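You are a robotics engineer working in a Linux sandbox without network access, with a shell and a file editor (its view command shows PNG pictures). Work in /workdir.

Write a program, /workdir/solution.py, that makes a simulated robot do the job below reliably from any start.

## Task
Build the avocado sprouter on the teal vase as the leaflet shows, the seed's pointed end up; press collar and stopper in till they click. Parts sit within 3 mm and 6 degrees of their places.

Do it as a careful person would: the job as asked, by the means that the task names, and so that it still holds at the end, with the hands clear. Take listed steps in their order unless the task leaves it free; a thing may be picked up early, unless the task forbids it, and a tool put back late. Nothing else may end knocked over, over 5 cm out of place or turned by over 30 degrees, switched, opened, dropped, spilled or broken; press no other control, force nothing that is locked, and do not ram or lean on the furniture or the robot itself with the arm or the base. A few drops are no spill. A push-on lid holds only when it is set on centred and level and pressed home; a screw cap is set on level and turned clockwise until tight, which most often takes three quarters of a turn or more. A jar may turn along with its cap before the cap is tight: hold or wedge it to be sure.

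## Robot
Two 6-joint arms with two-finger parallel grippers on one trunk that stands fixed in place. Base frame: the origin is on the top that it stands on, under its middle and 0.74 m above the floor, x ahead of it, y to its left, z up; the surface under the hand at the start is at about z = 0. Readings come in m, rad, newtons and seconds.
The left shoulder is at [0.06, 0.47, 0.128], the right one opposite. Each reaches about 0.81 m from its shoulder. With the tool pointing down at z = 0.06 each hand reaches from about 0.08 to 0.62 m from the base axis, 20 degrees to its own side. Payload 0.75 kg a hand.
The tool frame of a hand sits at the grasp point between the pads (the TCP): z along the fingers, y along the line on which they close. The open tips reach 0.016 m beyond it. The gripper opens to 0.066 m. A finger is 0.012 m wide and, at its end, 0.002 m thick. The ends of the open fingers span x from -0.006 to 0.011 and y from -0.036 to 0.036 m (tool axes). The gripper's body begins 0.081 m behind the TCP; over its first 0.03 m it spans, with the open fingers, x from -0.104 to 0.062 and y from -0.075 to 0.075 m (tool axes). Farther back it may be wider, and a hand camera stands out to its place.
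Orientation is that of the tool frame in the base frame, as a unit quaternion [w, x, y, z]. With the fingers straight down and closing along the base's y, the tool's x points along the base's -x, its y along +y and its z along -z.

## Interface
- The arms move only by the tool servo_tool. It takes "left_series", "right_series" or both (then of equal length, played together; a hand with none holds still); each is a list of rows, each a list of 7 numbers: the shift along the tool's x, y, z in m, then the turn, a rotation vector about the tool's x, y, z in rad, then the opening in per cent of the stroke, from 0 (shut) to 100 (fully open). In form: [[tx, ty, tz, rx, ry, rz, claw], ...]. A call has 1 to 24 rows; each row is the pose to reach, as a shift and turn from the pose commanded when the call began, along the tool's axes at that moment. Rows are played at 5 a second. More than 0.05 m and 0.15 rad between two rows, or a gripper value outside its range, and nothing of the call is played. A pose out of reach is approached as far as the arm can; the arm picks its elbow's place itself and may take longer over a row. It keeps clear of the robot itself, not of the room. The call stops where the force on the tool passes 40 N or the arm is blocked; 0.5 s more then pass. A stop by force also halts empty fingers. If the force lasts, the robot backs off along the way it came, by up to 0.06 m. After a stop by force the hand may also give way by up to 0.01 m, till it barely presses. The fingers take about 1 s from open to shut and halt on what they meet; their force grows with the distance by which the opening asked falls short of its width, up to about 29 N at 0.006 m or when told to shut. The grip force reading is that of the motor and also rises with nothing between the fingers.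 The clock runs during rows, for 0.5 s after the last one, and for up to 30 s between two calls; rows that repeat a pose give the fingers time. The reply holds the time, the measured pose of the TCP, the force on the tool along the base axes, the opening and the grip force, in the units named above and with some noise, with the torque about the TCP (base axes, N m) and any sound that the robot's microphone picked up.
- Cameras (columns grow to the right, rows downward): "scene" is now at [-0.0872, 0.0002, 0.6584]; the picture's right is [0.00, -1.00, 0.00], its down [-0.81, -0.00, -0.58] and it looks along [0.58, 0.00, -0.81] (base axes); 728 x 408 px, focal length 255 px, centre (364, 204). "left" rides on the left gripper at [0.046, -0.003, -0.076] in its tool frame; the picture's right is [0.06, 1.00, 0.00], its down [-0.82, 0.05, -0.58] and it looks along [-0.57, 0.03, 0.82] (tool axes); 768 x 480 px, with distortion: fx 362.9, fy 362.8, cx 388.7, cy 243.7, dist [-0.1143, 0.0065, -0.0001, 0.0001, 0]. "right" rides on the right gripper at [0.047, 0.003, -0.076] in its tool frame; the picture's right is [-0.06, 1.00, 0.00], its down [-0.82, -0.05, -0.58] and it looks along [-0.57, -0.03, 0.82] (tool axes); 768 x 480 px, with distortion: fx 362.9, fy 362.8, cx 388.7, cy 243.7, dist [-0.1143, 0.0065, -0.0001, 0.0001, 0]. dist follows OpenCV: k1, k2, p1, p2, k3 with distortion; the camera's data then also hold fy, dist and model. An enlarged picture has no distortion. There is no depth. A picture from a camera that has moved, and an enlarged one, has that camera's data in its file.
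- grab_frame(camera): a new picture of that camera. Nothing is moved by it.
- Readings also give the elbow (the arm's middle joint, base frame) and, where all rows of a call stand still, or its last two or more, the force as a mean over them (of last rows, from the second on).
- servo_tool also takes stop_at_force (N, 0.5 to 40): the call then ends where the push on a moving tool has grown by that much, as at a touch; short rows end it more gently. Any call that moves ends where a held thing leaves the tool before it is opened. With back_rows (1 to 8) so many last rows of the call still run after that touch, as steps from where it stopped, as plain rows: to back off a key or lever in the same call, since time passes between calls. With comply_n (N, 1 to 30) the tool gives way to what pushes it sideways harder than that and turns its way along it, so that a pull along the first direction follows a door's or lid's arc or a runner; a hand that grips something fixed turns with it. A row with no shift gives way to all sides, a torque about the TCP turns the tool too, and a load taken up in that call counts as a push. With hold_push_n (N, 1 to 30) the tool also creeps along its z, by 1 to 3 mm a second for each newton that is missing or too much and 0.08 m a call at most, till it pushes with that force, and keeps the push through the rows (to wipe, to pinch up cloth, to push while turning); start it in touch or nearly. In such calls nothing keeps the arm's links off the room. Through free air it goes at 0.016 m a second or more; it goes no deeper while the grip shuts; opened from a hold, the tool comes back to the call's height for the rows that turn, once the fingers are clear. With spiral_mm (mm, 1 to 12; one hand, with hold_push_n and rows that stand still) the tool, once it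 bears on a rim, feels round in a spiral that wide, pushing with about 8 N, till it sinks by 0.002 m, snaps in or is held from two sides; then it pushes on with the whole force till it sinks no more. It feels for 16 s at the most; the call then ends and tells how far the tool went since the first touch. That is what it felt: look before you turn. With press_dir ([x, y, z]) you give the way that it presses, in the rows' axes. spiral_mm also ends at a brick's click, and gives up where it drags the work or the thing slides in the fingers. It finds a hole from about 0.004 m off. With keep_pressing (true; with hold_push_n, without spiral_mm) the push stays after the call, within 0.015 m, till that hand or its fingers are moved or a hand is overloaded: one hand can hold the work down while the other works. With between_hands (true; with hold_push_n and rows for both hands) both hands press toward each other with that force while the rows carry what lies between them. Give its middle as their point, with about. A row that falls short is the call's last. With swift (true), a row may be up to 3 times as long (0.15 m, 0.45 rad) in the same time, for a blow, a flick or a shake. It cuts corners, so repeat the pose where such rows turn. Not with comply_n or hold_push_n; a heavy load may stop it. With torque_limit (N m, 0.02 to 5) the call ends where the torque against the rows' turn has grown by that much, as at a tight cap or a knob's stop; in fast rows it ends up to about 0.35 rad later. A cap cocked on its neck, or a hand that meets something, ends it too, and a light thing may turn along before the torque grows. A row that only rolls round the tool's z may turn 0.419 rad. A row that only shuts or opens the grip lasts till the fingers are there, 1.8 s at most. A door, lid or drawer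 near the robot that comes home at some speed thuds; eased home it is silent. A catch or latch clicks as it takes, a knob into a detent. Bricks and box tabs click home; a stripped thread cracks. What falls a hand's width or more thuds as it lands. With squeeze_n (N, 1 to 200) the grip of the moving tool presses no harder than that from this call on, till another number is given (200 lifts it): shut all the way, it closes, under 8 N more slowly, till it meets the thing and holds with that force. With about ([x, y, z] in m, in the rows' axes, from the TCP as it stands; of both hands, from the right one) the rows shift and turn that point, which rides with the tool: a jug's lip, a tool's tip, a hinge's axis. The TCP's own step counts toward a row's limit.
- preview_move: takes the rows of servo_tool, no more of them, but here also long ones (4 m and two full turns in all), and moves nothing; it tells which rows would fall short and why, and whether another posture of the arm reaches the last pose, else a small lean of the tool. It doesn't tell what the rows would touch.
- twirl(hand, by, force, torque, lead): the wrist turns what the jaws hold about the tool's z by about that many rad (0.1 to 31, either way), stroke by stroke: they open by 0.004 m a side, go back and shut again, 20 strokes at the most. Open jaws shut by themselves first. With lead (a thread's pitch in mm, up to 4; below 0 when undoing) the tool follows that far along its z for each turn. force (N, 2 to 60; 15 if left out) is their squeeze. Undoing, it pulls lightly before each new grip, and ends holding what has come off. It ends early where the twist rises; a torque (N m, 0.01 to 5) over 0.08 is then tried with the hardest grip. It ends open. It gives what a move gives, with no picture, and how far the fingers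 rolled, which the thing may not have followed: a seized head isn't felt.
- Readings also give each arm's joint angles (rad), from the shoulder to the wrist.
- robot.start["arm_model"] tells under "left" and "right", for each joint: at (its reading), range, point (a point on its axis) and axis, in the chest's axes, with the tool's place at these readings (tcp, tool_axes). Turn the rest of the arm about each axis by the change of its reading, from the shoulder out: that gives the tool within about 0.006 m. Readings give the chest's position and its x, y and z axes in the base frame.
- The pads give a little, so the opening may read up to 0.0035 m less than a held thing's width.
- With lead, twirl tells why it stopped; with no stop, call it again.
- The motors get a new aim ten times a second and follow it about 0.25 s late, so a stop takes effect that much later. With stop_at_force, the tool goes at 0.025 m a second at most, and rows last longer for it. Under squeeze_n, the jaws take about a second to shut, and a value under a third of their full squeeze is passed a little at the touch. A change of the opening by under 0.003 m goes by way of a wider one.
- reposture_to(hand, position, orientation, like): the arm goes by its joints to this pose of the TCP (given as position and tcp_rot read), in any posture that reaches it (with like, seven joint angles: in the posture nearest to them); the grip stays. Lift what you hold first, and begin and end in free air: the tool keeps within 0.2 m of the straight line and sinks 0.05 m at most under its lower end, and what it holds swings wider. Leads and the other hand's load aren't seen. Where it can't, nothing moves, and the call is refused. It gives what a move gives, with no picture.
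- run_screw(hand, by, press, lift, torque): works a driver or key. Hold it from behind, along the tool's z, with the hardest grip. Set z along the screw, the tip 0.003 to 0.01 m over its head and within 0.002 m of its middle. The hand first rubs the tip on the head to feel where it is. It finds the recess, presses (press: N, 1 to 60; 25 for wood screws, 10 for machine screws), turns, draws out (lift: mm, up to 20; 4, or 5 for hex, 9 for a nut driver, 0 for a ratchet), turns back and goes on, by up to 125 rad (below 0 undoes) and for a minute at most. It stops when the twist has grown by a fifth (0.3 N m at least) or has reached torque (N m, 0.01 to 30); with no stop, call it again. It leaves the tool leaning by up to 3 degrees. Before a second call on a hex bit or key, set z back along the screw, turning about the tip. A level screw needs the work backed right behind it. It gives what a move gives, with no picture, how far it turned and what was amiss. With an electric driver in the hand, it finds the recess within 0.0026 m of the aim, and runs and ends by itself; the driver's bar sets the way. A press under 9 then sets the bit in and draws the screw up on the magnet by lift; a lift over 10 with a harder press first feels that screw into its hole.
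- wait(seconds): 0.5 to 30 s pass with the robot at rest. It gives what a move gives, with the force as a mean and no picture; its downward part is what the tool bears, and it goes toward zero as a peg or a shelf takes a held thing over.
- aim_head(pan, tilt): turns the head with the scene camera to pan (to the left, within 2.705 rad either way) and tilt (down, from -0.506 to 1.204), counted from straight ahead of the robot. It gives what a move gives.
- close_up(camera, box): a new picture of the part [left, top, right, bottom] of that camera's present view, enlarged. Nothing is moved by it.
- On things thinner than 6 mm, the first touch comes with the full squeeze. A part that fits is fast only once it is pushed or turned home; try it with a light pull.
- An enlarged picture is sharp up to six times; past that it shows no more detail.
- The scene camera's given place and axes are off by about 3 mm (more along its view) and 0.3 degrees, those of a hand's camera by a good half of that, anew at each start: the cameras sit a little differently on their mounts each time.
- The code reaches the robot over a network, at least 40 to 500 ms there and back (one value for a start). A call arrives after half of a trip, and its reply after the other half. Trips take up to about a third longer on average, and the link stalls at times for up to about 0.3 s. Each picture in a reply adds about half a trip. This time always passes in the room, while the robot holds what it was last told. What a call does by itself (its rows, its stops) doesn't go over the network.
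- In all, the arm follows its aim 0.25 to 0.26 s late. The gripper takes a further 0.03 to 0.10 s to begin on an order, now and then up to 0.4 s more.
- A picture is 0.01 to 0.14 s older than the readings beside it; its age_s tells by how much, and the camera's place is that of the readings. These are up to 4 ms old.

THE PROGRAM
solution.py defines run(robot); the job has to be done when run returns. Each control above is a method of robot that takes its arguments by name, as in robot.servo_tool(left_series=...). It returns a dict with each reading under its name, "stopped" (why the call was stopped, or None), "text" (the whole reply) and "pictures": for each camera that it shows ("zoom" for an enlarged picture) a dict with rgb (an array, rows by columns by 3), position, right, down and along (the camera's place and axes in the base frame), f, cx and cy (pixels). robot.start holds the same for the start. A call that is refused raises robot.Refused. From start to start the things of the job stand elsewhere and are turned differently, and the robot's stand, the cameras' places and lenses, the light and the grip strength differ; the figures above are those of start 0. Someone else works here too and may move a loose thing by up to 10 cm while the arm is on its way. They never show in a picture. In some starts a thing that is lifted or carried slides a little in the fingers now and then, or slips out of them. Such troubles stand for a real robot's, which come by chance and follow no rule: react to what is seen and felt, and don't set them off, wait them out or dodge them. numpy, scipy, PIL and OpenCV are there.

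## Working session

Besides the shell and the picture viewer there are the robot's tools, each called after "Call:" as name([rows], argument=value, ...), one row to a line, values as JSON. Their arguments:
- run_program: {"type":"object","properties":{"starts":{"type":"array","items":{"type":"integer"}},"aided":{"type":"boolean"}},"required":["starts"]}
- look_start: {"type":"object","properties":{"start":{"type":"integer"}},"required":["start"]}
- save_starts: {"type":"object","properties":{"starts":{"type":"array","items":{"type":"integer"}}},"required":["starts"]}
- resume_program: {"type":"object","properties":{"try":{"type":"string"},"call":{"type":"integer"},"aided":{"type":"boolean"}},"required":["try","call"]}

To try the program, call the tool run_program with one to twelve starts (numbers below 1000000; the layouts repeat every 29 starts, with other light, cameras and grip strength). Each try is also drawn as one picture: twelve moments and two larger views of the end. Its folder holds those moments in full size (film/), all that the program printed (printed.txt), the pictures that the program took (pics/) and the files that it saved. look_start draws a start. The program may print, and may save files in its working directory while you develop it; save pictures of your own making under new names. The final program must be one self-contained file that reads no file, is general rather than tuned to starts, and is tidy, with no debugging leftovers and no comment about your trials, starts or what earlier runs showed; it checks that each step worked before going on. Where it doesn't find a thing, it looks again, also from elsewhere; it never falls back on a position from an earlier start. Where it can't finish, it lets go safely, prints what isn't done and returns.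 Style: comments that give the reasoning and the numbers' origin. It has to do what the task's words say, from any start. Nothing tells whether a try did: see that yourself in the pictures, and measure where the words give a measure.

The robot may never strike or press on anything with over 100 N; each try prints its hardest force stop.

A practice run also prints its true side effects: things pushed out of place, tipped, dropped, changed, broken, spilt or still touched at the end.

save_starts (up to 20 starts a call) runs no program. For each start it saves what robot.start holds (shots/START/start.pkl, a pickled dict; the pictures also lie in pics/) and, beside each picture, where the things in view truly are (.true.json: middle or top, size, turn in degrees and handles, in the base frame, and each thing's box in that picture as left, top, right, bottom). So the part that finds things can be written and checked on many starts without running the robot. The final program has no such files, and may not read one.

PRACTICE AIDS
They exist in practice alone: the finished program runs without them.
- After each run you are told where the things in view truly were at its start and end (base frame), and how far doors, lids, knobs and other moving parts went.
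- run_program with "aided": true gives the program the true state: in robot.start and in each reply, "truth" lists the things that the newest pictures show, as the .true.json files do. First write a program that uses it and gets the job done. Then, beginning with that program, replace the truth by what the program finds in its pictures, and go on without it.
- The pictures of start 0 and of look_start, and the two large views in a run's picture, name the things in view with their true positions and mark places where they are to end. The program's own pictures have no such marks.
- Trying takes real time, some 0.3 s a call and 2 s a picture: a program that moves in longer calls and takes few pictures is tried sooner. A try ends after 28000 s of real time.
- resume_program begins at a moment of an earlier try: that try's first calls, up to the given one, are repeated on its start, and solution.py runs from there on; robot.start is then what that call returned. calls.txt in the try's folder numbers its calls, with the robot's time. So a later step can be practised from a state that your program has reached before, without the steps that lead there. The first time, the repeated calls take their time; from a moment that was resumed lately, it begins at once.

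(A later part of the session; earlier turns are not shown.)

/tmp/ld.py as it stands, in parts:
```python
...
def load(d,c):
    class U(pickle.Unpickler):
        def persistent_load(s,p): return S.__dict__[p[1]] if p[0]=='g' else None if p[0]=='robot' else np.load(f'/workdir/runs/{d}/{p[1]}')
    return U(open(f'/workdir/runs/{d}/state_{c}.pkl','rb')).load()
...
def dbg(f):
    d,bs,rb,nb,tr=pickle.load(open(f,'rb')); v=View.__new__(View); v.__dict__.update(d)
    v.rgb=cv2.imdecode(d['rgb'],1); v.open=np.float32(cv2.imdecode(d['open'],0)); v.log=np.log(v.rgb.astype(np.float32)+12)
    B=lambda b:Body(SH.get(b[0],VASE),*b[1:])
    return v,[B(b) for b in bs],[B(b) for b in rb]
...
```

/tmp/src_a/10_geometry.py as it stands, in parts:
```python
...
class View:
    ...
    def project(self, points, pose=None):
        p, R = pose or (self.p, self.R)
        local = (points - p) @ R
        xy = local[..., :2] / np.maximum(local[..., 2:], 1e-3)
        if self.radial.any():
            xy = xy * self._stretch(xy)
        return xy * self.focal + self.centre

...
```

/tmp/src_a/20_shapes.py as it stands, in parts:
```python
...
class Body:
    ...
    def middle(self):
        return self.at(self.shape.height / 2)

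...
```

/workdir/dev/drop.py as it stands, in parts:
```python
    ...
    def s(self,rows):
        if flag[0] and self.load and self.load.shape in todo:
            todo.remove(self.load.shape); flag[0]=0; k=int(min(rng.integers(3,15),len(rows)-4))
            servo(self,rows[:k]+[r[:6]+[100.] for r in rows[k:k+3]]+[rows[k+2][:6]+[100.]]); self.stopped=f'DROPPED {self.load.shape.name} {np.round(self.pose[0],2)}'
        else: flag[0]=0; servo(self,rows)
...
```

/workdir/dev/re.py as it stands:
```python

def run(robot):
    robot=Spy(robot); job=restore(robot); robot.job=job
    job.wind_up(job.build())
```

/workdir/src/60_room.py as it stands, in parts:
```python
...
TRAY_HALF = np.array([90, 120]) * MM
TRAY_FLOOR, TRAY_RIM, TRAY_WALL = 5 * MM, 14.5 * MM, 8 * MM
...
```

View /tmp/a.png

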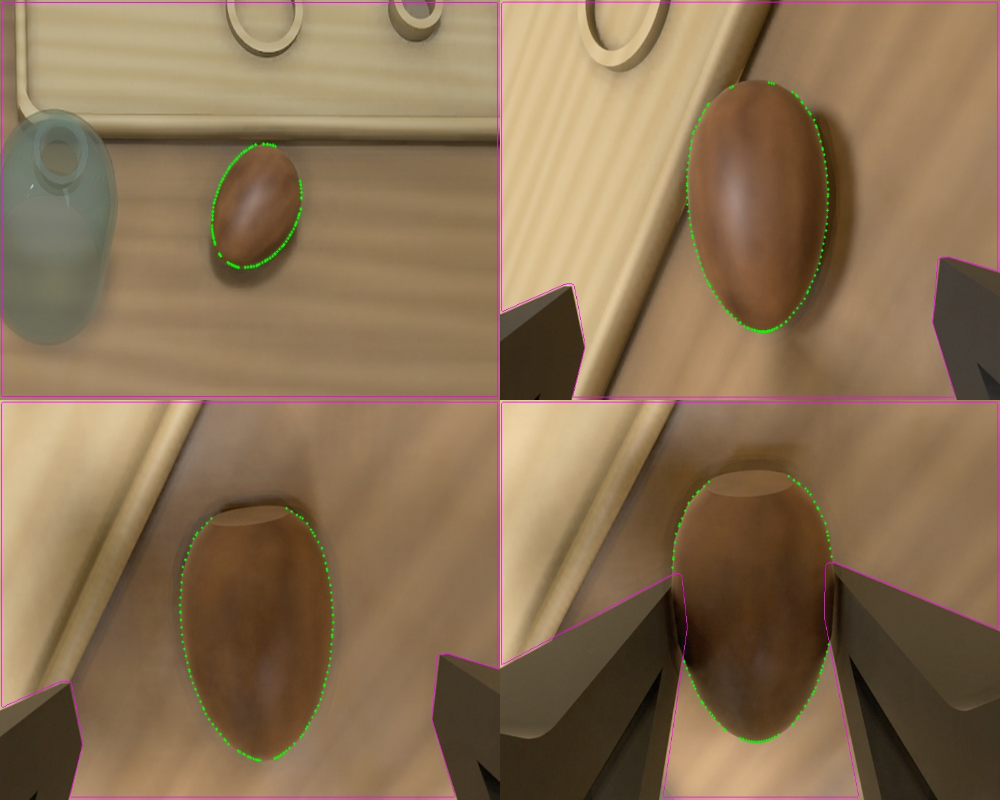

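```bash
cd /workdir && cat src/60_room.py src/70_survey.py
```

```text
# ------------------------------------------------------------------ keeping clear

TRAY_HALF = np.array([90, 120]) * MM
TRAY_FLOOR, TRAY_RIM, TRAY_WALL = 5 * MM, 14.5 * MM, 8 * MM
LEAFLET_WIDTH, LEAFLET_DEPTH, LEAFLET_TOP, LEAFLET_SLOPE = 0.42, 0.2, 0.265, 60 * DEG
# The table stands in a corner of the room; these are the nearest that its walls may be.
WALL_AHEAD, WALL_RIGHT = 0.61, -0.605
# Joints with the hand high over the arm's own side of the table, out of the head's view.
PARKED = np.array([0, -0.45, 1.55, 0, 1.7, 0])
# Drawn in with the upper arm upright, which keeps the elbow off the wall at any turn of the waist.
TUCKED = np.array([0, -0.15, 1.75, 0, 1.6, 0])
STRAY = 0.1  # how far someone else may move a loose thing
POLE_FOOT, ARM_FOOT = 0.055, 0.11
POLE = np.array([[0, 0, 0], [-0.13, 0, 0.65]])  # the mast that carries the head
# Balls (x, y, z, radius in mm) round the gripper's rail, its camera, the bracket opposite
# and its motor, in the tool frame; read off pictures of the hand.
GRIPPER = np.array(
    [(x, y, -92, 17) for x in (-20, -2, 16) for y in range(-62, 63, 25)]
    + [(51, 0, -84, 14), (-80, 0, -122, 33), (-45, 0, -135, 18)]
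    + [(0, 0, z, 36) for z in (-130, -165, -200)]) * MM


def box_gap(local, half):
    """Signed distance to a box about the origin, in any number of dimensions."""
    beyond = np.abs(local) - half
    return length(np.maximum(beyond, 0)) + np.minimum(beyond.max(-1), 0)


def drum_gap(points, foot, axis, radius, height):
    along = (points - foot) @ axis
    out = length(points - foot - along[..., None] * axis)
    return box_gap(np.stack([out, along - height / 2], -1), [radius, height / 2])


def rod_gap(points, start, end, radius):
    share = np.clip((points - start) @ (end - start) / length(end - start) ** 2, 0, 1)
    return length(points - start - share[..., None] * (end - start)) - radius


def finger_balls(opening):
    """Points along the edges of both fingers, closest at the tips, and their carriages."""
    shares = np.array([0, 0.08, 0.17, 0.3, 0.45, 0.62, 0.8, 1])[:, None, None]
    points = (FINGER[:4] + shares * (FINGER[4:8] - FINGER[:4])).reshape(-1, 3)
    balls = np.r_[np.c_[points, np.zeros(len(points))],
                  np.array([(-10, 10, -65, 17), (15, 10, -65, 17)]) * MM] + [0, opening / 2, 0, 0]
    return np.r_[balls, balls * [1, -1, 1, 1]]


def body_balls(body):
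    """Points round a body's foot, waist and top."""
    ring = heading(np.arange(8) * np.pi / 4) @ swing(UP, body.axis).T * body.shape.radius
    points = np.concatenate([ring + body.at(share * body.shape.height) for share in (0, 0.5, 1)])
    return np.c_[points, np.zeros(len(points))]


def crossings(a, b):
    """Postures by which an arm may cross from a to b: in an arch, or drawn in while it swings."""
    for lift, fold in ((0, 0), (0.1, 0), (0.25, 0), (0.25, 0.25), (0.5, 0.4)):
        yield np.array([(a + b) / 2 + [0, -lift, fold, 0, 0, 0]])
    for posture in (PARKED, TUCKED):
        ends = np.array([np.r_[q[0], posture[1:5], (a[5] + b[5]) / 2] for q in (a, b)])
        yield from (ends.mean(0, keepdims=True), ends[:1], ends[1:], ends)


class Room:
    """What is known to stand on the table, and how near an arm comes to it."""

    def __init__(self, arms):
        self.arms = arms
        self.bodies = {}  # by shape; a held part is its arm's load instead
        self.built = []  # the parts that are on the vase
        self.tray = None  # its middle and its axes
        self.leaflet = None  # the middle of its front edge and its axes
        self.shunned = []  # hand poses from which a step has failed

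    def enter(self, body):
        """Note where a part is or, for a pile, all of its members."""
        if isinstance(body.shape, Pile):
            for shape, member in body.shape.members.items():
                self.bodies[shape] = Body(shape, body.at(member.p[2]))
        else:
            self.bodies[body.shape] = body

    def where(self, shape):
        if shape not in self.bodies:
            raise Setback(f"the {shape.name} was not found")
        return self.bodies[shape]

    def pile(self):
        return Body(Pile(self.built), self.where(VASE).p * [1, 1, 0])

    def seat(self, shape):
        """The part in its place."""
        support, height = SEATS[shape]
        return Body(shape, self.where(support).at(height))

    def loose(self):
        """The parts that lie about, in the leaflet's order."""
        return [self.bodies[shape] for shape in PARTS[len(self.built):] if shape in self.bodies]

    def perched(self):
        """Those of them that are on the vase without being in their seats."""
        return [body for body in self.loose() if body.middle[2] > VASE.height - 0.02]

    def loads(self):
        return [arm.load.carried(*arm.pose) for arm in self.arms if arm.load]

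    def lacks(self, shape):
        return shape not in [*self.bodies, *(load.shape for load in self.loads())]

    def near(self, shape, point):
        """The other things that could hide a part at this point."""
        return [body for body in self.bodies.values()
                if body.shape is not shape and length(body.middle - point) < 0.25]

    def beyond_tray(self, points):
        if self.tray is None:
            return 1 + 0 * points[..., 2]
        return box_gap(((points - self.tray[0]) @ self.tray[1])[..., :2], TRAY_HALF)

    def floor(self, points):
        """The height of what a part at these points stands on."""
        return TRAY_FLOOR * (self.beyond_tray(points) < 0)

    def wall_gap(self, points):
        """Distance to the walls. The leaflet stands wholly in front of the one ahead."""
        rear = 0 if self.leaflet is None else self.leaflet[0][0] + LEAFLET_DEPTH
        return np.minimum(max(WALL_AHEAD, rear) - points[..., 0], points[..., 1] - WALL_RIGHT)

    def gaps(self, points, skip=(), stray=0.0):
        """Distance from points to the nearest thing other than the table and the arms' links."""
        gaps = [self.wall_gap(points),
                drum_gap(points, POLE[0], UP, POLE_FOOT, 0.035), rod_gap(points, *POLE, 0.035)]
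        for arm in self.arms:
            foot = arm.shoulder * [1, 1, 0]
            gaps += [drum_gap(points, foot, UP, ARM_FOOT, 0.012),
                     drum_gap(points, foot, UP, 0.075, 0.15)]
        for shape, body in self.bodies.items():
            if shape not in skip:
                gaps += [drum_gap(points, body.at(low), body.axis, radius, high - low)
                         for radius, low, high in shape.drums]
            if stray:
                gaps.append(drum_gap(points, body.middle * [1, 1, 0], UP, shape.radius + stray,
                                     body.surface()[:, 2].max() - 15 * MM))
        across_rim = np.stack([self.beyond_tray(points) + TRAY_WALL / 2, points[..., 2]], -1)
        gaps.append(box_gap(across_rim, [TRAY_WALL / 2, TRAY_RIM]))
        if self.leaflet is not None:
            local = (points - self.leaflet[0]) @ self.leaflet[1]
            gaps.append(np.maximum(
                local @ [-np.sin(LEAFLET_SLOPE), 0, np.cos(LEAFLET_SLOPE)],
                box_gap(local - [LEAFLET_DEPTH / 2, 0, 0],
                        [LEAFLET_DEPTH / 2, LEAFLET_WIDTH / 2, LEAFLET_TOP])))
        return np.min(gaps, 0)

    @staticmethod
    def balls(arm, q, opening, load=None):
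        """For each row of true joints, the middles of balls that hold arm, hand and load,
        and their radii."""
        # The fingers are placed to a millimetre; the rest is given 6 mm more.
        in_hand = np.concatenate([finger_balls(opening), GRIPPER + [0, 0, 0, 6 * MM]]
                                 + ([body_balls(load)] if load else []))
        joints, axes, tool = arm.frames(q)
        hand = joints[..., 3:, :] + in_hand[:, :3] @ np.swapaxes(tool, -1, -2)
        shares = np.linspace(0.2, 1, 6)[:, None]
        links = [joints[..., i:i + 1, :] * (1 - shares) + joints[..., i + 1:i + 2, :] * shares
                 for i in (0, 1)]
        # The upper arm's lower half stands over its own foot and can meet nothing.
        # Its top is crooked; the crook stands out behind the elbow and is 15 cm wide.
        crook = arm.shoulder + (about_z(q[..., :1]) @ about_y(q[..., 1:2]))[..., 2] * arm.links[0]
        corners = [middle + axes[..., 1:2, :] * [[-0.055], [0.055]]
                   for middle in (crook, joints[..., 1:2, :])]
        points = np.concatenate([hand, links[0][..., 3:, :], links[1], *corners], -2)
        return points, np.r_[in_hand[:, 3], [0.045] * 9, [0.025] * 4]

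    def ball_gaps(self, arm, q, opening, load=None, skip=(), stray=0.0):
        points, radii = self.balls(arm, q, opening, load)
        gaps = np.minimum(self.gaps(points, skip, stray), points[..., 2] - self.floor(points))
        for other in self.arms:
            if other is not arm:
                joints = other.frames(other.joints)[0]
                for start, end, radius in zip(joints, joints[1:], (0.05, 0.05, 0.11)):
                    gaps = np.minimum(gaps, rod_gap(points, start, end, radius))
        return gaps - radii

    def clearance(self, arm, q, stray=0.0):
        """The least gap round the arm and its hand as that now is. With stray, things may
        have been moved by that much, and the load may have slid."""
        load = arm.load
        if load and stray:
            load = Body(load.shape, load.p + [0, 0, slippage(load.shape)], load.axis)
        return self.ball_gaps(arm, q, max(arm.opening, arm.width), load, (), stray).min(-1)

    def admits(self, arm, q, margin):
        return (arm.leeway(q) > 0) & (self.clearance(arm, q) > margin)

    @staticmethod
    def guard_gap(arm, q):
        """How far the hand is from the zones round its arm's foot and the mast, which the
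        robot keeps it out of. They go by the readings, and are mapped to about a centimetre
        with preview_move."""
        p, R = arm.nominal.forward(arm.read_joints(q))
        balls = np.r_[finger_balls(STROKE), GRIPPER]
        points = p[..., None, :] + balls[:, :3] @ np.swapaxes(R, -1, -2)
        gaps = [drum_gap(points, arm.nominal.shoulder * [1, 1, 0], UP, 0.108, 0.095),
                drum_gap(points, POLE[0], UP, 0.05, 0.066), rod_gap(points, *POLE, 0.044)]
        return (np.min(gaps, 0) - balls[:, 3]).min(-1)

    def shafts(self, arm, q):
        """Clear straight ways up from q, of several lengths. Where there are not 10 cm to
        rise, or that leads along the mast or a wall, they go back along the fingers or aslant."""
        (p, R), runs, openness = arm.forward(q), [], []
        for way in (UP, -R[:, 2], *(UP + 0.6 * heading(np.arange(6) * np.pi / 3))):
            path = np.r_[[q], arm.inverse(p + np.outer(np.arange(1, 26) * 0.01, way), R)]
            gaps, leeway = self.clearance(arm, path), arm.leeway(path)
            # Close to a thing or to a joint's end, a shaft only has to come no closer.
            clear = (gaps > min(gaps[0] - MM, 5 * MM)) & (leeway > min(leeway[0] - 0.01, 0))
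            runs.append(path[:np.cumprod(clear).sum()])
            openness.append(gaps[min(len(runs[-1]), 14) - 1])
        first = np.argmax([min(len(run), 10) for run in runs])
        chosen = {first} if openness[first] > 25 * MM else {first, np.argmax(openness)}
        return [runs[i][:count] for i in chosen
                for count in np.unique(np.minimum([1, 3, 6, 10, 14, 19, 26], len(runs[i])))]

    def passable(self, arm, postures, stray, margin):
        """Whether the way through these postures keeps the margin. Where the gap is less at
        an end, it has to widen from there, to the full margin within 8 cm."""
        for step in (0.3, 0.03):  # most ways already fail the coarse look
            path = between(postures, step)
            gaps = self.clearance(arm, path, stray)
            run = np.r_[0, np.cumsum(length(np.diff(arm.forward(path)[0], axis=0)))] / 0.08
            ramps = np.minimum(gaps[0] + margin * run, gaps[-1] + margin * (run[-1] - run))
            if (gaps < np.clip(ramps - MM, 0 if stray else -np.inf, margin)).any():
                return False
        return True

    def route(self, arm, goal):
        """The shortest clear way found to the true joints goal, and its speed. Its first leg
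        goes up and across, and its second comes down."""
        ways = [(up, np.array([up[-1], *vias, down[-1]]), down[::-1])
                for up, down in product(self.shafts(arm, arm.joints), self.shafts(arm, goal))
                for vias in crossings(up[-1], down[-1]) if arm.leeway(vias).min() > 0]

        def effort(way):
            """The way's length; a load is best carried low, from where a fall does least harm."""
            p = arm.forward(np.r_[way[0][:1], way[1], way[2][-1:]])[0]
            return length(np.diff(p, axis=0)) @ (1 + bool(arm.load) * 10 * (p[1:, 2] + p[:-1, 2]))

        ways.sort(key=effort)
        # Where it can, the arm passes over all places that a thing may have been moved to.
        # At speed the soft joints cut corners by up to 2 cm, so a narrower way is gone slower.
        for stray, margin in ((STRAY, 25 * MM), (0, 25 * MM), (0, 12 * MM), (0, 6 * MM)):
            for up, across, down in ways:
                if self.passable(arm, across, stray, margin):
                    log("  route", arm.side, stray, margin, len(up), len(across), len(down))  # DEBUG
                    return np.r_[up, across], down, 6 * margin
        raise Setback(f"no clear way for the {arm.side} arm")


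# ------------------------------------------------------------------ finding things from above

# Lowest and highest tint of each thing against the wood's. Cork has the wood's own tint.
TINTS = {VASE: [(-9, -1.0), (-0.52, 0.2)], CRADLE: [(-0.2, 0.42), (0.2, 9)],
         SEED: [(0.11, -0.2), (0.42, 0.6)], DOME: [(-0.5, -0.45), (-0.18, -0.04)],
         STOPPER: [(0.46, -0.7), (9, 0.5)], "paper": [(-0.42, -0.75), (-0.12, -0.22)]}


def tinted(view, thing):
    tint, bright = tints(view)
    low, high = TINTS[thing]
    mask = np.uint8(bright & ((tint - view.wood > low) & (tint - view.wood < high)).all(2))
    # Where two colours meet, a seam of two or three pixels has the tints in between.
    return cv2.morphologyEx(mask, cv2.MORPH_OPEN, disc(2)) > 0


def stitch(views):
    """Pictures from one eye as a single one that looks straight down, a pixel to the
    millimetre of table. In it every level circle or rectangle keeps its form."""
    cells, total, weight = level_grid(MAP_LOW, MAP_COUNT, MM), 0, 0
    for view in views:
        pixels = view.project(cells)
        inside = cv2.distanceTransform(np.uint8(view.open), cv2.DIST_L1, 3)
        share = sample(inside, pixels)[..., None] ** 2
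        total, weight = total + share * sample(np.float32(view.rgb), pixels), weight + share
    eye = views[0].p
    row, column = (eye[:2] - MAP_LOW) / MM + 0.5
    plan = View({"rgb": total / np.maximum(weight, 1e-6), "position": eye, "right": [0, 1, 0],
                 "down": [1, 0, 0], "along": -UP, "f": eye[2] / MM, "cx": column, "cy": row})
    plan.open *= weight[..., 0] > 1
    plan.cells = cells
    return plan


def off_robot(plan, arms):
    """The part of the plan that the mast and the parked arms leave free."""
    x, y = plan.cells[..., 0], plan.cells[..., 1]
    free = (plan.open > 0) & (x > -0.062) & (np.hypot(np.maximum(x, 0), y) > POLE_FOOT + 4 * MM)
    for arm in arms:
        inward = np.maximum((arm.shoulder[1] - y) * np.sign(arm.shoulder[1]), 0)
        free &= np.hypot(np.maximum(x - arm.shoulder[0], 0), inward) > ARM_FOOT + 5 * MM
    return free


def find_leaflet(plan, free):
    """The middle of the front edge of the largest sheet of paper, and the sheet's axes."""
    count, labels, stats, _ = cv2.connectedComponentsWithStats(
        np.uint8(grown(tinted(plan, "paper") & free, 4)))
    best = 1 + np.argmax(stats[1:, cv2.CC_STAT_AREA]) if count > 1 else 0
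    if not best or stats[best, cv2.CC_STAT_AREA] < 12000:  # twice the dome's, which is as pale
        return None
    # Only what lies in long runs counts, so a dome in front of the sheet is not taken for it.
    points = plan.cells[::2, ::2][labels[::2, ::2] == best]
    best = (0, 0, 0)
    for angle in np.arange(-30, 30, 0.5) * DEG:
        counts = np.bincount(np.int32(points @ heading(angle) / (4 * MM)) + 100, minlength=9)
        jumps = counts[2:] - counts[:-2]
        best = max(best, (jumps.max(), angle, (np.argmax(jumps) - 98.5) * 4 * MM))
    R = about_z(best[1])
    local = points @ R - [best[2], 0, 0]
    ends = np.percentile(local[(local[:, 0] > 0) & (local[:, 0] < 0.02), 1], [1, 99])
    return R @ [best[2] - 3 * MM, ends.mean(), 0], R


def open_table(plan, room):
    """The part of the plan that neither the robot nor any thing found so far covers."""
    free = off_robot(plan, room.arms) & (room.wall_gap(plan.cells) > 0)
    outlines = [body.surface() for body in room.bodies.values()]
    if room.leaflet is not None:
        run = LEAFLET_TOP / np.tan(LEAFLET_SLOPE)
        corners = [(x, side * LEAFLET_WIDTH / 2, z) for x, z in ((0, 0), (run, LEAFLET_TOP))
                   for side in (-1.04, 1.04)]
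        outlines.append(room.leaflet[0] + corners @ room.leaflet[1].T)
    for points in outlines:
        free &= ~grown(plan.covered(points), 6)
    return free


def find_tray(plan, free):
    """The rectangle of the tray's size that has the most edge along all four of its sides."""
    shade = cv2.resize(plan.log.mean(2), None, fx=0.5, fy=0.5, interpolation=cv2.INTER_AREA)
    slopes = np.dstack(np.gradient(shade)) * free[::2, ::2, None]
    size, (tall, wide) = shade.shape[::-1], np.int32((TRAY_HALF - 2 * MM) / (2 * MM))
    best = (0.02, None)  # bare wood gives about half of this
    for angle in np.arange(-90, 90, 2.0):
        warp = cv2.getRotationMatrix2D((size[0] / 2, size[1] / 2), angle, 1)
        warp[1, 2] += (size[0] - size[1]) / 2
        turned = cv2.warpAffine(slopes, warp, (size[0],) * 2)[..., ::-1] @ np.float32(warp[:, :2].T)
        edges = np.minimum(np.abs(turned), 0.08)
        upright = cv2.blur(edges[..., 0], (3, 2 * tall))
        level = cv2.blur(edges[..., 1], (2 * wide, 3))
        sides = [np.roll(upright, wide, 1), np.roll(upright, -wide, 1),
                 np.roll(level, tall, 0), np.roll(level, -tall, 0)]
        _, score, _, at = cv2.minMaxLoc(np.abs(np.prod(sides, 0)) ** 0.25)
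        if score > best[0]:
            column, row = cv2.invertAffineTransform(warp) @ [*at, 1]
            middle = np.r_[MAP_LOW + (2 * np.array([row, column]) + 0.5) * MM, 0]
            best = (score, (middle, about_z(-angle * DEG)))
    log("tray", round(best[0], 3))  # DEBUG
    return best[1]


def resting(shape, view, pixel, room, axis=UP, lift=0.0):
    """The part on the ground, or so far over it, with this axis and its middle at this pixel."""
    height = lift + ((shape.section - [0, shape.height / 2]) @ [length(axis[:2]), -axis[2]]).max()
    middle = on_plane(view.p, view.rays(pixel), height)
    middle = on_plane(view.p, view.rays(pixel), height + room.floor(middle))
    return Body(shape, middle - axis * shape.height / 2, axis)


def spots(plan, shape, room):
    """The pixels where the part's middle may be, the likeliest first."""
    free = open_table(plan, room)
    if shape in TINTS:
        evidence = np.float32(tinted(plan, shape) & free)
    else:
        # The collar is what has edges much sharper than the grain and is nothing else.
        free &= np.abs(room.beyond_tray(plan.cells) + 2 * MM) > 10 * MM
        slope = length(np.dstack(np.gradient(blur(plan.log.mean(2), 0.8))))
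        evidence = np.float32(np.clip((slope - 0.02) / 0.03, 0, 1) * free)
    width = (int(1.6 * shape.radius / MM) | 1,) * 2
    for _ in range(3):
        _, share, _, pixel = cv2.minMaxLoc(cv2.blur(cv2.blur(evidence, width), width))
        log("  spot", shape.name, round(share, 2))  # DEBUG
        if share < 0.05:
            return
        yield pixel
        cv2.circle(evidence, pixel, width[0], 0, -1)
```

```bash
cd /workdir && cat /tmp/ld.py; cat > /tmp/tr.py <<'E'
exec(open('/tmp/ld.py').read())
import glob,re,os
for d in sorted(glob.glob('runs/072*')+glob.glob('runs/070*')+glob.glob('runs/069*')):
    calls=sorted(int(re.findall(r'state_(\d+)',f)[0]) for f in glob.glob(d+'/state_*.pkl'))
    if not calls: continue
    try: job=load(d.split('/')[1],calls[0])
    except Exception as e: print(d,e); continue
    r=job.room
    print(d,np.round(r.tray[0][:2]*1e3,1),round(np.degrees(np.arctan2(r.tray[1][1,0],r.tray[1][0,0])),1),{s.name:tuple(np.round(b.middle[:2]*1e3,1)) for s,b in r.bodies.items() if s.name in('collar',)})
E
python3 /tmp/tr.py; ls runs/072_start3 | grep -v 'dbg_\|state_\|big_'
```

```text
import sys,pickle,numpy as np
sys.path.insert(0,'/workdir')
import solution as S
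from solution import *
def load(d,c):
    class U(pickle.Unpickler):
        def persistent_load(s,p): return S.__dict__[p[1]] if p[0]=='g' else None if p[0]=='robot' else np.load(f'/workdir/runs/{d}/{p[1]}')
    return U(open(f'/workdir/runs/{d}/state_{c}.pkl','rb')).load()
def qs(d):
    import re
    out={}
    for l in open(f'/workdir/runs/{d}/log.txt'):
        if l.startswith('     q'):
            m=re.findall(r'\[[^\]]*\]',l); out[int(l.split()[1])]=[np.array(eval(x)) for x in m[:2]]
    return out
S.log=lambda *a,**k: None
import glob,cv2,time
SH={s.name:s for s in (VASE,*PARTS)}
def dbg(f):
    d,bs,rb,nb,tr=pickle.load(open(f,'rb')); v=View.__new__(View); v.__dict__.update(d)
    v.rgb=cv2.imdecode(d['rgb'],1); v.open=np.float32(cv2.imdecode(d['open'],0)); v.log=np.log(v.rgb.astype(np.float32)+12)
    B=lambda b:Body(SH.get(b[0],VASE),*b[1:])
    return v,[B(b) for b in bs],[B(b) for b in rb]
def draw(v,b,size=(400,250)):
    im=(255*(v.rgb[...,::-1]/255.)**.7).astype(np.uint8).copy()
    for u in v.project(b.edges(v)[0]): cv2.circle(im,tuple(int(x) for x in u*16),22,(0,255,0),-1,cv2.LINE_AA,4)
    return cv2.resize(im,size,interpolation=cv2.INTER_AREA)
S.note=lambda *a,**k: None
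runs/069_start274 [ 222.6 -171.8] 0.0 {'collar': (np.float64(221.0), np.float64(-209.4))}
runs/069_start277 [ 215.7 -219.5] 0.0 {'collar': (np.float64(67.3), np.float64(-166.6))}
runs/069_start278 [ 315.8 -171.1] 0.0 {'collar': (np.float64(336.4), np.float64(-89.2))}
runs/069_start279 [ 325.3 -168.9] 0.0 {'collar': (np.float64(358.7), np.float64(-114.5))}
runs/069_start280 [ 273.4 -172.5] 0.0 {'collar': (np.float64(279.1), np.float64(-98.8))}
runs/069_start281 [ 325.4 -174. ] 0.0 {'collar': (np.float64(363.6), np.float64(77.7))}
runs/069_start282 [ 330.1 -168.8] 0.0 {'collar': (np.float64(359.9), np.float64(-113.7))}
runs/069_start283 [ 324.4 -172. ] 0.0 {'collar': (np.float64(354.1), np.float64(-85.1))}
runs/069_start284 [ 323.1 -171. ] 0.0 {'collar': (np.float64(241.3), np.float64(-342.2))}
runs/069_start285 [ 320.3 -175.6] 0.0 {'collar': (np.float64(317.4), np.float64(-319.3))}
runs/069_start286 [ 321.  -170.5] 0.0 {'collar': (np.float64(268.8), np.float64(11.9))}
runs/069_start303 [ 222.  -172.3] 0.0 {'collar': (np.float64(220.8), np.float64(-209.9))}
runs/070_start287 [ 324.5 -170.8] 0.0 {'collar': (np.float64(446.6), np.float64(-127.2))}
runs/070_start288 [ 325.8 -174.3] 0.0 {'collar': (np.float64(332.3), np.float64(-209.5))}
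runs/070_start289 [ 273.3 -173.5] 0.0 {'collar': (np.float64(187.0), np.float64(33.9))}
runs/070_start290 [ 326.2 -175.4] 0.0 {'collar': (np.float64(215.9), np.float64(2.2))}
runs/070_start291 [ 280.7 -226. ] 0.0 {'collar': (np.float64(243.7), np.float64(-133.8))}
runs/070_start292 [ 221.7 -220.6] 0.0 {'collar': (np.float64(257.7), np.float64(-221.3))}
runs/070_start293 [ 336.4 -171.8] 0.0 {'collar': (np.float64(379.6), np.float64(-256.7))}
runs/070_start294 [ 320.7 -168.4] 0.0 {'collar': (np.float64(376.0), np.float64(-194.5))}
runs/070_start295 [ 325.5 -175.3] 0.0 {'collar': (np.float64(357.2), np.float64(-120.6))}
runs/070_start296 [ 224.6 -166.7] 0.0 {'collar': (np.float64(386.9), np.float64(-214.9))}
runs/070_start297 [ 325.6 -171.7] 0.0 {'collar': (np.float64(367.3), np.float64(-152.6))}
runs/070_start298 [ 323.7 -172.4] 0.0 {'collar': (np.float64(358.5), np.float64(-154.4))}
runs/072_start3 [ 331.5 -171.3] 0.0 {'collar': (np.float64(379.3), np.float64(-256.8))}
runs/072_start7 [ 328.9 -173.6] 0.0 {'collar': (np.float64(368.6), np.float64(-153.1))}
calls.txt
film
film.png
keep.pkl
log.txt
pics
printed.txt
solution.py
```

```bash
cd /workdir && cat > /tmp/tr2.py <<'E'
exec(open('/tmp/ld.py').read())
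import re
def rim(room,inset,z):
    hx,hy=TRAY_HALF-inset
    c=np.array([[hx,hy],[-hx,hy],[-hx,-hy],[hx,-hy],[hx,hy]])
    pts=np.concatenate([np.linspace(a,b,120) for a,b in zip(c,c[1:])])
    return room.tray[0]+np.c_[pts,np.full(len(pts),z)]@room.tray[1].T
ims=[]
for a in sys.argv[1:]:
    d,f=a.split(':'); c=int(f.split('_')[0])
    calls=sorted(int(re.findall(r'state_(\d+)',f)[0]) for f in glob.glob('runs/'+d+'/state_*.pkl'))
    job=load(d,max([x for x in calls if x<=c] or calls[:1])); room=job.room
    print(a,np.round(room.tray[0]*1e3,1))
    v,bs,rb=dbg(f'runs/{d}/dbg_{f}.pkl')
    im=(255*(v.rgb[...,::-1]/255.)**.7).astype(np.uint8).copy()
    for inset,z,col in ((0,TRAY_RIM,(0,255,0)),(TRAY_WALL,TRAY_RIM,(255,0,0)),(0,0,(0,0,255))):
        P=rim(room,inset,z); P=P[(P-v.p)@v.R[:,2]>0.02]
        for u in v.project(P):
            if np.abs(u).max()<3000: cv2.circle(im,tuple(int(x) for x in u),2,col,-1)
    ims.append(cv2.resize(im,(600,450)))
while len(ims)%2: ims.append(0*ims[0])
cv2.imwrite('/tmp/a.png',np.vstack([np.hstack(ims[i:i+2]) for i in range(0,len(ims),2)]))
E
python3 /tmp/tr2.py 072_start3:325_standoff 072_start3:342_find 072_start3:061_standoff 072_start3:408_standoff
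```

```text
072_start3:325_standoff [ 332.5 -173.5    0. ]
072_start3:342_find [ 332.5 -173.5    0. ]
072_start3:061_standoff [ 331.5 -171.3    0. ]
072_start3:408_standoff [ 332.5 -173.5    0. ]
```

View /tmp/a.png

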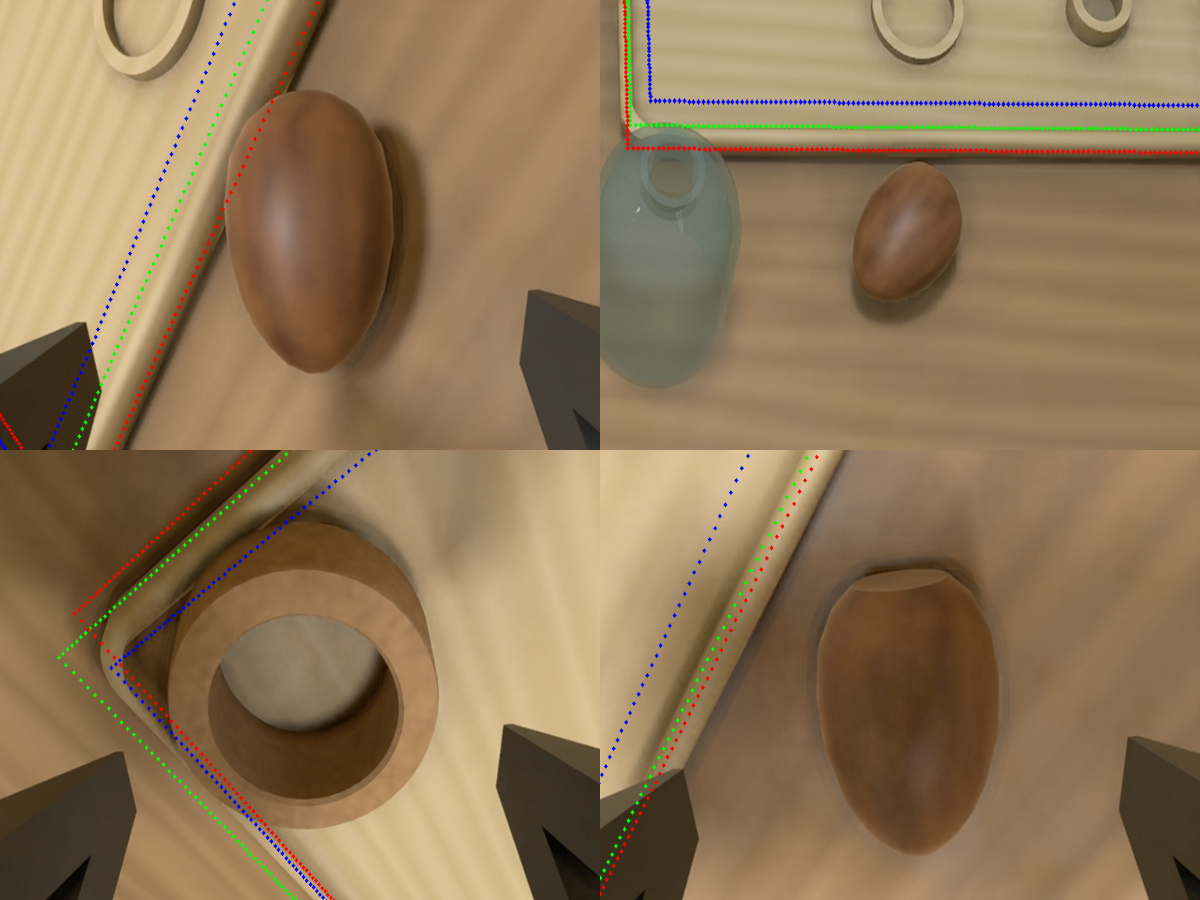

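```bash
cd /workdir && ls shots | tr '\n' ' '; ls shots/1000 shots/1000/pics; cat shots/1000/pics/*scene*.true.json | head -c 900; echo; cat src/30_fit.py; sed -n 1,173p src/10_geometry.py | grep -n "def \|class \|^MAP"
```

```text
0 1 10 1000 1001 1002 1003 1004 1005 1006 1007 1008 1009 1010 1011 1012 1013 1014 1015 1016 1017 1018 1019 11 12 13 14 15 16 17 18 19 2 20 21 22 23 24 25 26 27 28 3 4 5 6 7 8 9 shots/1000:
pics
start.pkl

shots/1000/pics:
000_left.json
000_left.png
000_left.true.json
000_right.json
000_right.png
000_right.true.json
000_scene.json
000_scene.png
000_scene.true.json
{"time_s": 0.0, "things": [{"name": "sprouting vase", "centre": [0.287, 0.084, 0.056], "size": [0.094, 0.094, 0.112], "yaw": 162.0, "tilt": 0, "foot_top_z": [0.0, 0.112], "box": [259, 160, 307, 217]}, {"name": "seed cradle", "centre": [0.146, -0.09, 0.01], "size": [0.046, 0.046, 0.019], "yaw": -89.0, "tilt": 0, "foot_top_z": [0.0, 0.019], "box": [365, 228, 388, 251]}, {"name": "avocado seed", "centre": [0.232, -0.338, 0.022], "size": [0.033, 0.033, 0.044], "yaw": -133.0, "tilt": 0, "foot_top_z": [0.0, 0.044], "box": [467, 174, 483, 191]}, {"name": "glass dome", "centre": [0.405, -0.011, 0.042], "size": [0.053, 0.053, 0.083], "yaw": 152.0, "tilt": 0, "foot_top_z": [0.0, 0.083], "box": [307, 125, 332, 161]}, {"name": "cork collar", "centre": [0.434, -0.096, 0.011], "size": [0.057, 0.057, 0.022], "yaw": 87.0, "tilt": 0, "foot_top_z": [0.0, 0.022], "box": [341, 122, 364, 144]}, {"name": "ven


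# ------------------------------------------------------------------ fitting parts to pictures

FOUND = 0.45  # a part's score is 0.6 to 1 where it is, and under 0.3 on the bare table
FINEST = 0.3 * MM  # about how true the parts' sections are


def score_of(body):
    return body.score


def edge_pixels(view, points, across):
    """Where edge points show, and the way that their edges run in the picture."""
    pixels = view.project(points)
    ahead = view.project(points + 1e-4 * np.cross(across, unit(view.p - points)))
    return pixels, unit(ahead - pixels)


def slide(bodies, view, reach, others=(), plane=LEVEL):
    """Each body moved in a plane, by up to reach, to where most of its edges meet one that
    runs the same way. This is good to a millimetre or two, which is near enough for fit."""
    shrink = min(1.0, 1.3 / (view.scale(bodies[0].middle) * MM))
    small, usable = (cv2.resize(image, None, fx=shrink, fy=shrink, interpolation=cv2.INTER_AREA)
                     for image in (view.log, view.open))
    down, right = np.gradient(blur(small, 0.6), axis=(0, 1))
    # Squared as complex numbers, slopes are the same whichever side of the edge is brighter.
    ways = ((down - 1j * right) ** 2).sum(2) * (cv2.erode(usable, disc(2)) > 0.99)
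    # An edge counts by how it stands out from the slopes beside it, so a soft shadow's hardly does.
    steep = np.abs(ways)
    ways *= np.clip(steep / (blur(steep, 1.5) + 1e-9) - 0.8, 0, 1) / (steep + 0.04 ** 2)
    field = blur(np.dstack([ways.real, ways.imag]).astype(np.float32), 1.3)
    count = 2 * int(reach / (1.3 * MM)) + 1
    shifts = level_grid([-reach, -reach], (count, count), 2 * reach / (count - 1))
    shifts = shifts.reshape(-1, 3)[:, :2] @ plane
    moved = []
    for body in bodies:
        points, across = (part[::2] for part in body.edges(view, others))
        if len(points) > 8:
            along = (edge_pixels(view, points, across)[1] @ [1, 1j]) ** 2
            found = sample(field, (view.project(points + shifts[:, None]) + 0.5) * shrink - 0.5)
            match = (found[..., 0] @ along.real + found[..., 1] @ along.imag) / len(points)
            body = Body(body.shape, body.p + shifts[np.argmax(match)], body.axis, match.max())
        moved.append(body)
    return moved


def edge_offsets(view, points, across, reach):
    """How far (m) across each edge point the picture's nearest good edge lies, and its weight."""
    pixels, along = edge_pixels(view, points, across)
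    normal = along[:, ::-1] * [1, -1]
    gain = ((view.project(points + 1e-4 * across) - pixels) * normal).sum(1) / 1e-4
    spread = np.maximum(reach * np.abs(gain), 0.8)
    half = int(np.clip(2.2 * np.median(spread), 14, 45)) + 5
    steps = np.arange(-half, half + 1)
    line = pixels[:, None] + steps[:, None] * normal[:, None]
    run = int(np.clip(np.median(np.abs(gain)) * MM, 2, 4))  # about a millimetre either way
    colour = np.mean([sample(view.log, line + k * along[:, None]) for k in range(-run, run + 1)], 0)
    # The wider slope is taken off, so that soft shadows and wood grain count for little.
    kernel = np.array([[0.15, 0.2, -0.35, -0.55, 0, 0.55, 0.35, -0.2, -0.15]], np.float32)
    strength = length(cv2.filter2D(colour, -1, kernel))
    usable = cv2.erode(sample(view.open, line), np.ones((1, 9), np.uint8)) > 0.99
    before, here, after = strength[:, 3:-5], strength[:, 4:-4], strength[:, 5:-3]
    # The kernel rings beside a strong edge; only the strongest answer within 4 px is a peak.
    highest = cv2.dilate(strength, np.ones((1, 9), np.uint8))[:, 4:-4]
    peak = (here >= before) & (here > after) & (here > 0.55 * highest) & usable[:, 4:-4]
    noise = np.percentile(here, 30) + 0.002
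    clear = here ** 4 / (here ** 4 + (3.5 * noise) ** 4)
    worth = peak * clear * np.exp(-0.5 * (steps[4:-4] / spread[:, None]) ** 2)
    best = np.arange(len(points)), np.argmax(worth * here ** 0.3, 1)
    bend = np.minimum(before[best] + after[best] - 2 * here[best], -1e-6)
    offset = steps[4:-4][best[1]] + np.clip((before[best] - after[best]) / (2 * bend), -1, 1)
    return offset / gain, peak[best] * clear[best]


def edge_width(window, scale):
    """How far (m) an edge may miss and still count; never much under a pixel."""
    return max(window / 2, 0.7 / scale)


def fit(guess, views, shift, lean, reach=2.5 * MM, others=()):
    """Pull a body onto its edges in the views. shift (m) and lean (rad) tell how far the
    guess may be off along and about the base axes; as matrices, along their columns."""
    slack = np.zeros((6, 6))
    for block, given in ((slice(0, 3), shift), (slice(3, 6), lean)):
        slack[block, block] = given if np.ndim(given) == 2 else np.eye(3) * given
    body, state = Body(guess.shape, guess.p, guess.axis), np.zeros(6)
    for window in np.geomspace(reach, FINEST, 6):
        rows, misses, weights, widths = [], [], [], []
        for view in views:
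            points, across = body.edges(view, others)
            if len(points) < 8:
                continue
            miss, weight = edge_offsets(view, points, across, window)
            rows.append(np.c_[across, np.cross(points - body.middle, across)] @ slack)
            misses.append(miss)
            weights.append(weight)
            widths.append(np.full(len(miss), edge_width(window, view.scale(body.middle))))
        if not rows:
            return body
        rows, misses, weights, widths = map(np.concatenate, (rows, misses, weights, widths))
        step = np.zeros(6)
        for _ in range(5):
            trust = weights / (1 + ((misses - rows @ step) / widths) ** 2)
            # Neighbouring points err together, so about nine of them count as one.
            weighted = rows.T * trust / (3 * widths) ** 2
            step = np.linalg.solve(weighted @ rows + np.eye(6), weighted @ misses - state)
        state += step
        change = slack @ state
        axis = turn(change[3:]) @ guess.axis
        score = np.mean(weights * (np.abs(misses - rows @ step) < 1.6 * widths))
        body = Body(guess.shape, guess.middle + change[:3] - axis * guess.shape.height / 2,
                    axis, score)
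    return body


def refit(guess, views, shift, lean, tips, others=(), plane=LEVEL):
    """Like fit, but the part may also have slid in a plane and tipped by one of the rotation
    vectors tips. That is believed only where it fits clearly better."""
    found = fit(guess, views, shift, lean, others=others)
    tipped = [Body(guess.shape, guess.middle - axis * guess.shape.height / 2, axis)
              for axis in turn(tips) @ guess.axis]
    tipped = sorted(slide(tipped, views[0], 12 * MM, others, plane), key=score_of)[-3:]
    rival = max((fit(body, views, 2.5 * shift, 2.5 * lean, others=others) for body in tipped),
                key=score_of)
    log("      refit", round(found.score, 2), round(rival.score, 2))  # DEBUG
    return rival if rival.score > found.score + 0.07 else found


def vouched(body, view, others):
    """The body with a stricter score, for telling whether it is there at all. An edge that
    another thing explains proves nothing, and a few edges alone would fit almost anything."""
    points, across = body.edges(view, others)
    scale = view.scale(body.middle)
    for other in others:
        rest = [thing for thing in others if thing is not other]
        theirs = view.project(other.edges(view, rest)[0])
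        own = (length(view.project(points)[:, None] - theirs) > 1.5 * MM * scale).all(1)
        points, across = points[own], across[own]
    if len(points) < 8:
        return Body(body.shape, body.p, body.axis)
    miss, weight = edge_offsets(view, points, across, FINEST)
    hits = weight @ (np.abs(miss) < 1.6 * edge_width(FINEST, scale))
    return Body(body.shape, body.p, body.axis,
                hits / max(len(points), 0.5 * len(body.facing(view.p)[0])))
24:class Setback(Exception):
28:class Slid(Setback):
34:def turn(vector):
40:def turn_vector(matrix):
44:def about_y(angle):
48:def about_z(angle):
52:def apply(matrices, vectors):
56:def length(vectors):
60:def unit(vectors):
64:def angle_between(a, b):
68:def swing(a, b):
76:def heading(angle):
81:def bearing(vector):
85:def on_plane(origin, rays, z=0.0):
90:def level_grid(low, count, step, z=0.0):
99:def sample(image, pixels):
104:def blur(image, sigma):
108:def disc(radius):
112:def grown(mask, radius):
116:class View:
119:    def __init__(self, picture):
133:    def _stretch(self, xy):
138:    def project(self, points, pose=None):
146:    def rays(self, pixels):
153:    def scale(self, point):
157:    def narrowed(self, point, share):
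164:    def shows(self, points):
169:    def covered(self, points):
```

```bash
cd /workdir && cat src/20_shapes.py; head -20 runs/072_start3/calls.txt | cut -c1-150; ls runs/072_start3/pics | head -30; grep -n "def correct" -A14 src/50_calib.py; grep -n "def drift" -A10 src/50_calib.py
```

```text
# ------------------------------------------------------------------ the parts

class Shape:
    """A turned part. Its half section is a closed run of strokes of (radius, height) in mm,
    from the foot up the outside; a stroke is smooth, and strokes meet in visible creases."""

    def __init__(self, name, strokes, faint=(), glass=False):
        self.name, self.glass = name, glass
        strokes = [np.array(stroke, float).reshape(-1, 2) * MM for stroke in strokes]
        self.section = np.concatenate(strokes)
        self.radius, self.height = self.section.max(0)
        # Stacked drums (radius, low, high) that hold the part, for keeping clear of it.
        outside = self.section[:np.argmax(self.section[:, 1]) + 1]
        levels = np.linspace(0, self.height, 2 + int(self.height / 0.025))
        self.drums = [(np.interp(np.linspace(low, high, 9), *outside.T[::-1]).max(), low, high)
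                      for low, high in zip(levels, levels[1:])]
        ends = [stroke[:1] for stroke in strokes[1:] + strokes[:1]]
        self.flanks = [self._flank(np.concatenate(pair)) for pair in zip(strokes, ends)]
        # Inner walls have an outline only in glass.
        self.flanks = [flank for flank in self.flanks if glass or flank[1][:, 0].max() > 0]
        self.creases = [stroke[0] for i, stroke in enumerate(strokes)
                        if stroke[0, 0] > 0 and i not in faint]

    def _flank(self, corners):
        """Points and outward normals along one stroke."""
        sides = np.diff(corners, axis=0)
        run = np.r_[0, np.cumsum(length(sides))]
        count = max(1, int(run[-1] / (self.radius / 14)))
        at = (np.arange(count) + 0.5) * run[-1] / count
        normals = unit(sides[:, ::-1] * [1, -1])
        middles = (run[1:] + run[:-1]) / 2
        return (np.stack([np.interp(at, run, c) for c in corners.T], -1),
                unit(np.stack([np.interp(at, middles, c) for c in normals.T], -1)))

    def edges(self, eye):
        """Points on the creases and the outline seen from eye, and the way across each edge."""
        ring = heading(np.linspace(0, 2 * np.pi, 72, endpoint=False))
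        reach, ahead = np.hypot(*eye[:2]) + 1e-9, bearing(eye)
        points, across = [], []
        for radius, height in self.creases:
            points.append(ring * radius + UP * height)
            across.append(unit(np.cross(np.cross(UP, ring), eye - points[-1])))
        for place, normal in self.flanks:
            # The outline is where the surface turns away from the eye. It is sought round
            # the axis where it runs lengthwise, and along the section where it runs round.
            level = (normal * place).sum(1) - normal[:, 1] * eye[2]
            cosine = level / (reach * normal[:, 0] + 1e-12)
            rows = np.flatnonzero(np.abs(cosine) < 1)
            found = [(place[rows], normal[rows], heading(ahead + side * np.arccos(cosine[rows])))
                     for side in (-1, 1)]
            facing = np.outer(normal[:, 0], ring @ eye) - level[:, None]
            rows, columns = np.nonzero(facing[1:] * facing[:-1] < 0)
            share = facing[rows, columns] / (facing[rows, columns] - facing[rows + 1, columns])
            found.append((place[rows] + share[:, None] * (place[rows + 1] - place[rows]),
                          unit(normal[rows] + normal[rows + 1]), ring[columns]))
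            for at, out, way in found:
                points.append(way * at[:, :1] + UP * at[:, 1:])
                across.append(way * out[:, :1] + UP * out[:, 1:])
        return np.concatenate(points), np.concatenate(across)

    def hides(self, points, eye):
        """Whether the wall lies between each point and the eye (ray against cone, side by side)."""
        if self.glass:
            return np.zeros(len(points), bool)
        way = unit(eye - points)
        r0, z0 = self.section.T
        dr, dz = (np.roll(self.section, -1, 0) - self.section).T
        dz = np.where(np.abs(dz) < 1e-6, 1e-6, dz)
        start, growth = r0 + (points[:, 2:] - z0) * dr / dz, way[:, 2:] * dr / dz
        a = (way[:, :2] ** 2).sum(1, keepdims=True) - growth ** 2
        b = (way[:, :2] * points[:, :2]).sum(1, keepdims=True) - start * growth
        c = (points[:, :2] ** 2).sum(1, keepdims=True) - start ** 2
        square = b * b - a * c
        hidden = np.zeros(len(points), bool)
        for side in (-1, 1):
            far = (-b + side * np.sqrt(np.abs(square))) / (a + 1e-12)
            share = (points[:, 2:] + far * way[:, 2:] - z0) / dz
            # Grazing hits are the outline itself, not something in front of it.
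            steep = square > (0.2 * (r0 + share * dr)) ** 2 * (1 + (dr / dz) ** 2)
            hidden |= (steep & (far > 0.3 * MM) & (share >= 0) & (share <= 1)).any(1)
        return hidden


class Body:
    """A part with the middle of its foot at p and its axis pointing to its top."""

    def __init__(self, shape, p, axis=UP, score=0.0):
        self.shape, self.p, self.axis = shape, np.array(p, float), unit(np.array(axis, float))
        self.score = float(score)  # the share of its edges that the pictures confirmed

    def at(self, height):
        return self.p + self.axis * height

    @property
    def middle(self):
        return self.at(self.shape.height / 2)

    def carried(self, p, R):
        """The body, given in the frame (p, R), in the frame outside."""
        return Body(self.shape, p + R @ self.p, R @ self.axis, self.score)

    def within(self, p, R):
        """The body in the frame (p, R)."""
        return self.carried(-R.T @ p, R.T)

    def surface(self):
        ring = heading(np.arange(24) * np.pi / 12) @ swing(UP, self.axis).T
        section = self.shape.section[:, None]
        return (self.p + section[..., :1] * ring + section[..., 1:] * self.axis).reshape(-1, 3)

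    def hides(self, points, eye):
        R = swing(UP, self.axis)
        return self.shape.hides((points - self.p) @ R, (eye - self.p) @ R)

    def facing(self, eye):
        """The edges that the body itself does not hide from the eye."""
        R = swing(UP, self.axis)
        points, across = self.shape.edges((eye - self.p) @ R)
        keep = ~self.shape.hides(points, (eye - self.p) @ R)
        return self.p + points[keep] @ R.T, across[keep] @ R.T

    def edges(self, view, others=()):
        """The edges that this view can show."""
        points, across = self.facing(view.p)
        keep = view.shows(points)
        for body in others:
            keep[keep] = ~body.hides(points[keep], view.p)
        return points[keep], across[keep]

    def share_seen(self, view, others=()):
        return len(self.edges(view, others)[0]) / max(len(self.facing(view.p)[0]), 1)
1 2.6 s servo_tool
2 5.8 s servo_tool
3 7.0 s aim_head
4 7.1 s grab_frame
5 7.3 s close_up
6 7.4 s close_up
7 7.5 s close_up
8 7.7 s close_up
9 7.8 s close_up
10 7.9 s close_up
11 10.3 s close_up
12 10.9 s close_up
13 12.2 s close_up
14 13.9 s close_up
15 14.7 s close_up
16 26.0 s close_up
17 27.4 s close_up
18 30.9 s servo_tool
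19 32.0 s wait
20 32.1 s grab_frame
000_left.json
000_left.png
000_right.json
000_right.png
000_scene.json
000_scene.png
005_scene.json
005_scene.png
006_zoom.json
006_zoom.png
007_zoom.json
007_zoom.png
008_zoom.json
008_zoom.png
009_zoom.json
009_zoom.png
010_zoom.json
010_zoom.png
011_zoom.json
011_zoom.png
012_zoom.json
012_zoom.png
013_zoom.json
013_zoom.png
014_zoom.json
014_zoom.png
016_zoom.json
016_zoom.png
017_zoom.json
017_zoom.png
68:    def correct(self, view):
69-        """Give a picture of the scene camera its calibrated pose."""
70-        view.p, view.R = view.p + self.scene_errors[:3], turn(self.scene_errors[3:]) @ view.R
71-        view.wood = self.wood.get("scene")
72-        return view
73-
74-    def _true_places(self, places, errors):
75-        """Where places on the map truly lie."""
76-        errors = errors[..., None, :]
77-        return on_plane(self.eye + errors[..., :3], apply(turn(errors[..., 3:]), places - self.eye))
78-
79-    def drift(self, place):
80-        """How far the table's true place lies from this place on the map."""
81-        place = place[None] * [1, 1, 0]
82-        return (self._true_places(place, self.scene_errors) - place)[0]
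79:    def drift(self, place):
80-        """How far the table's true place lies from this place on the map."""
81-        place = place[None] * [1, 1, 0]
82-        return (self._true_places(place, self.scene_errors) - place)[0]
83-
84-    @staticmethod
85-    def _patch(pose):
86-        """A grid on the table below a hand camera."""
87-        p, R = pose
88-        half = min(0.24, 1.4 * p[2])
89-        return level_grid(p[:2] + R[:2, 2] * p[2] - half, [int(2 * half / MM)] * 2, MM)
```

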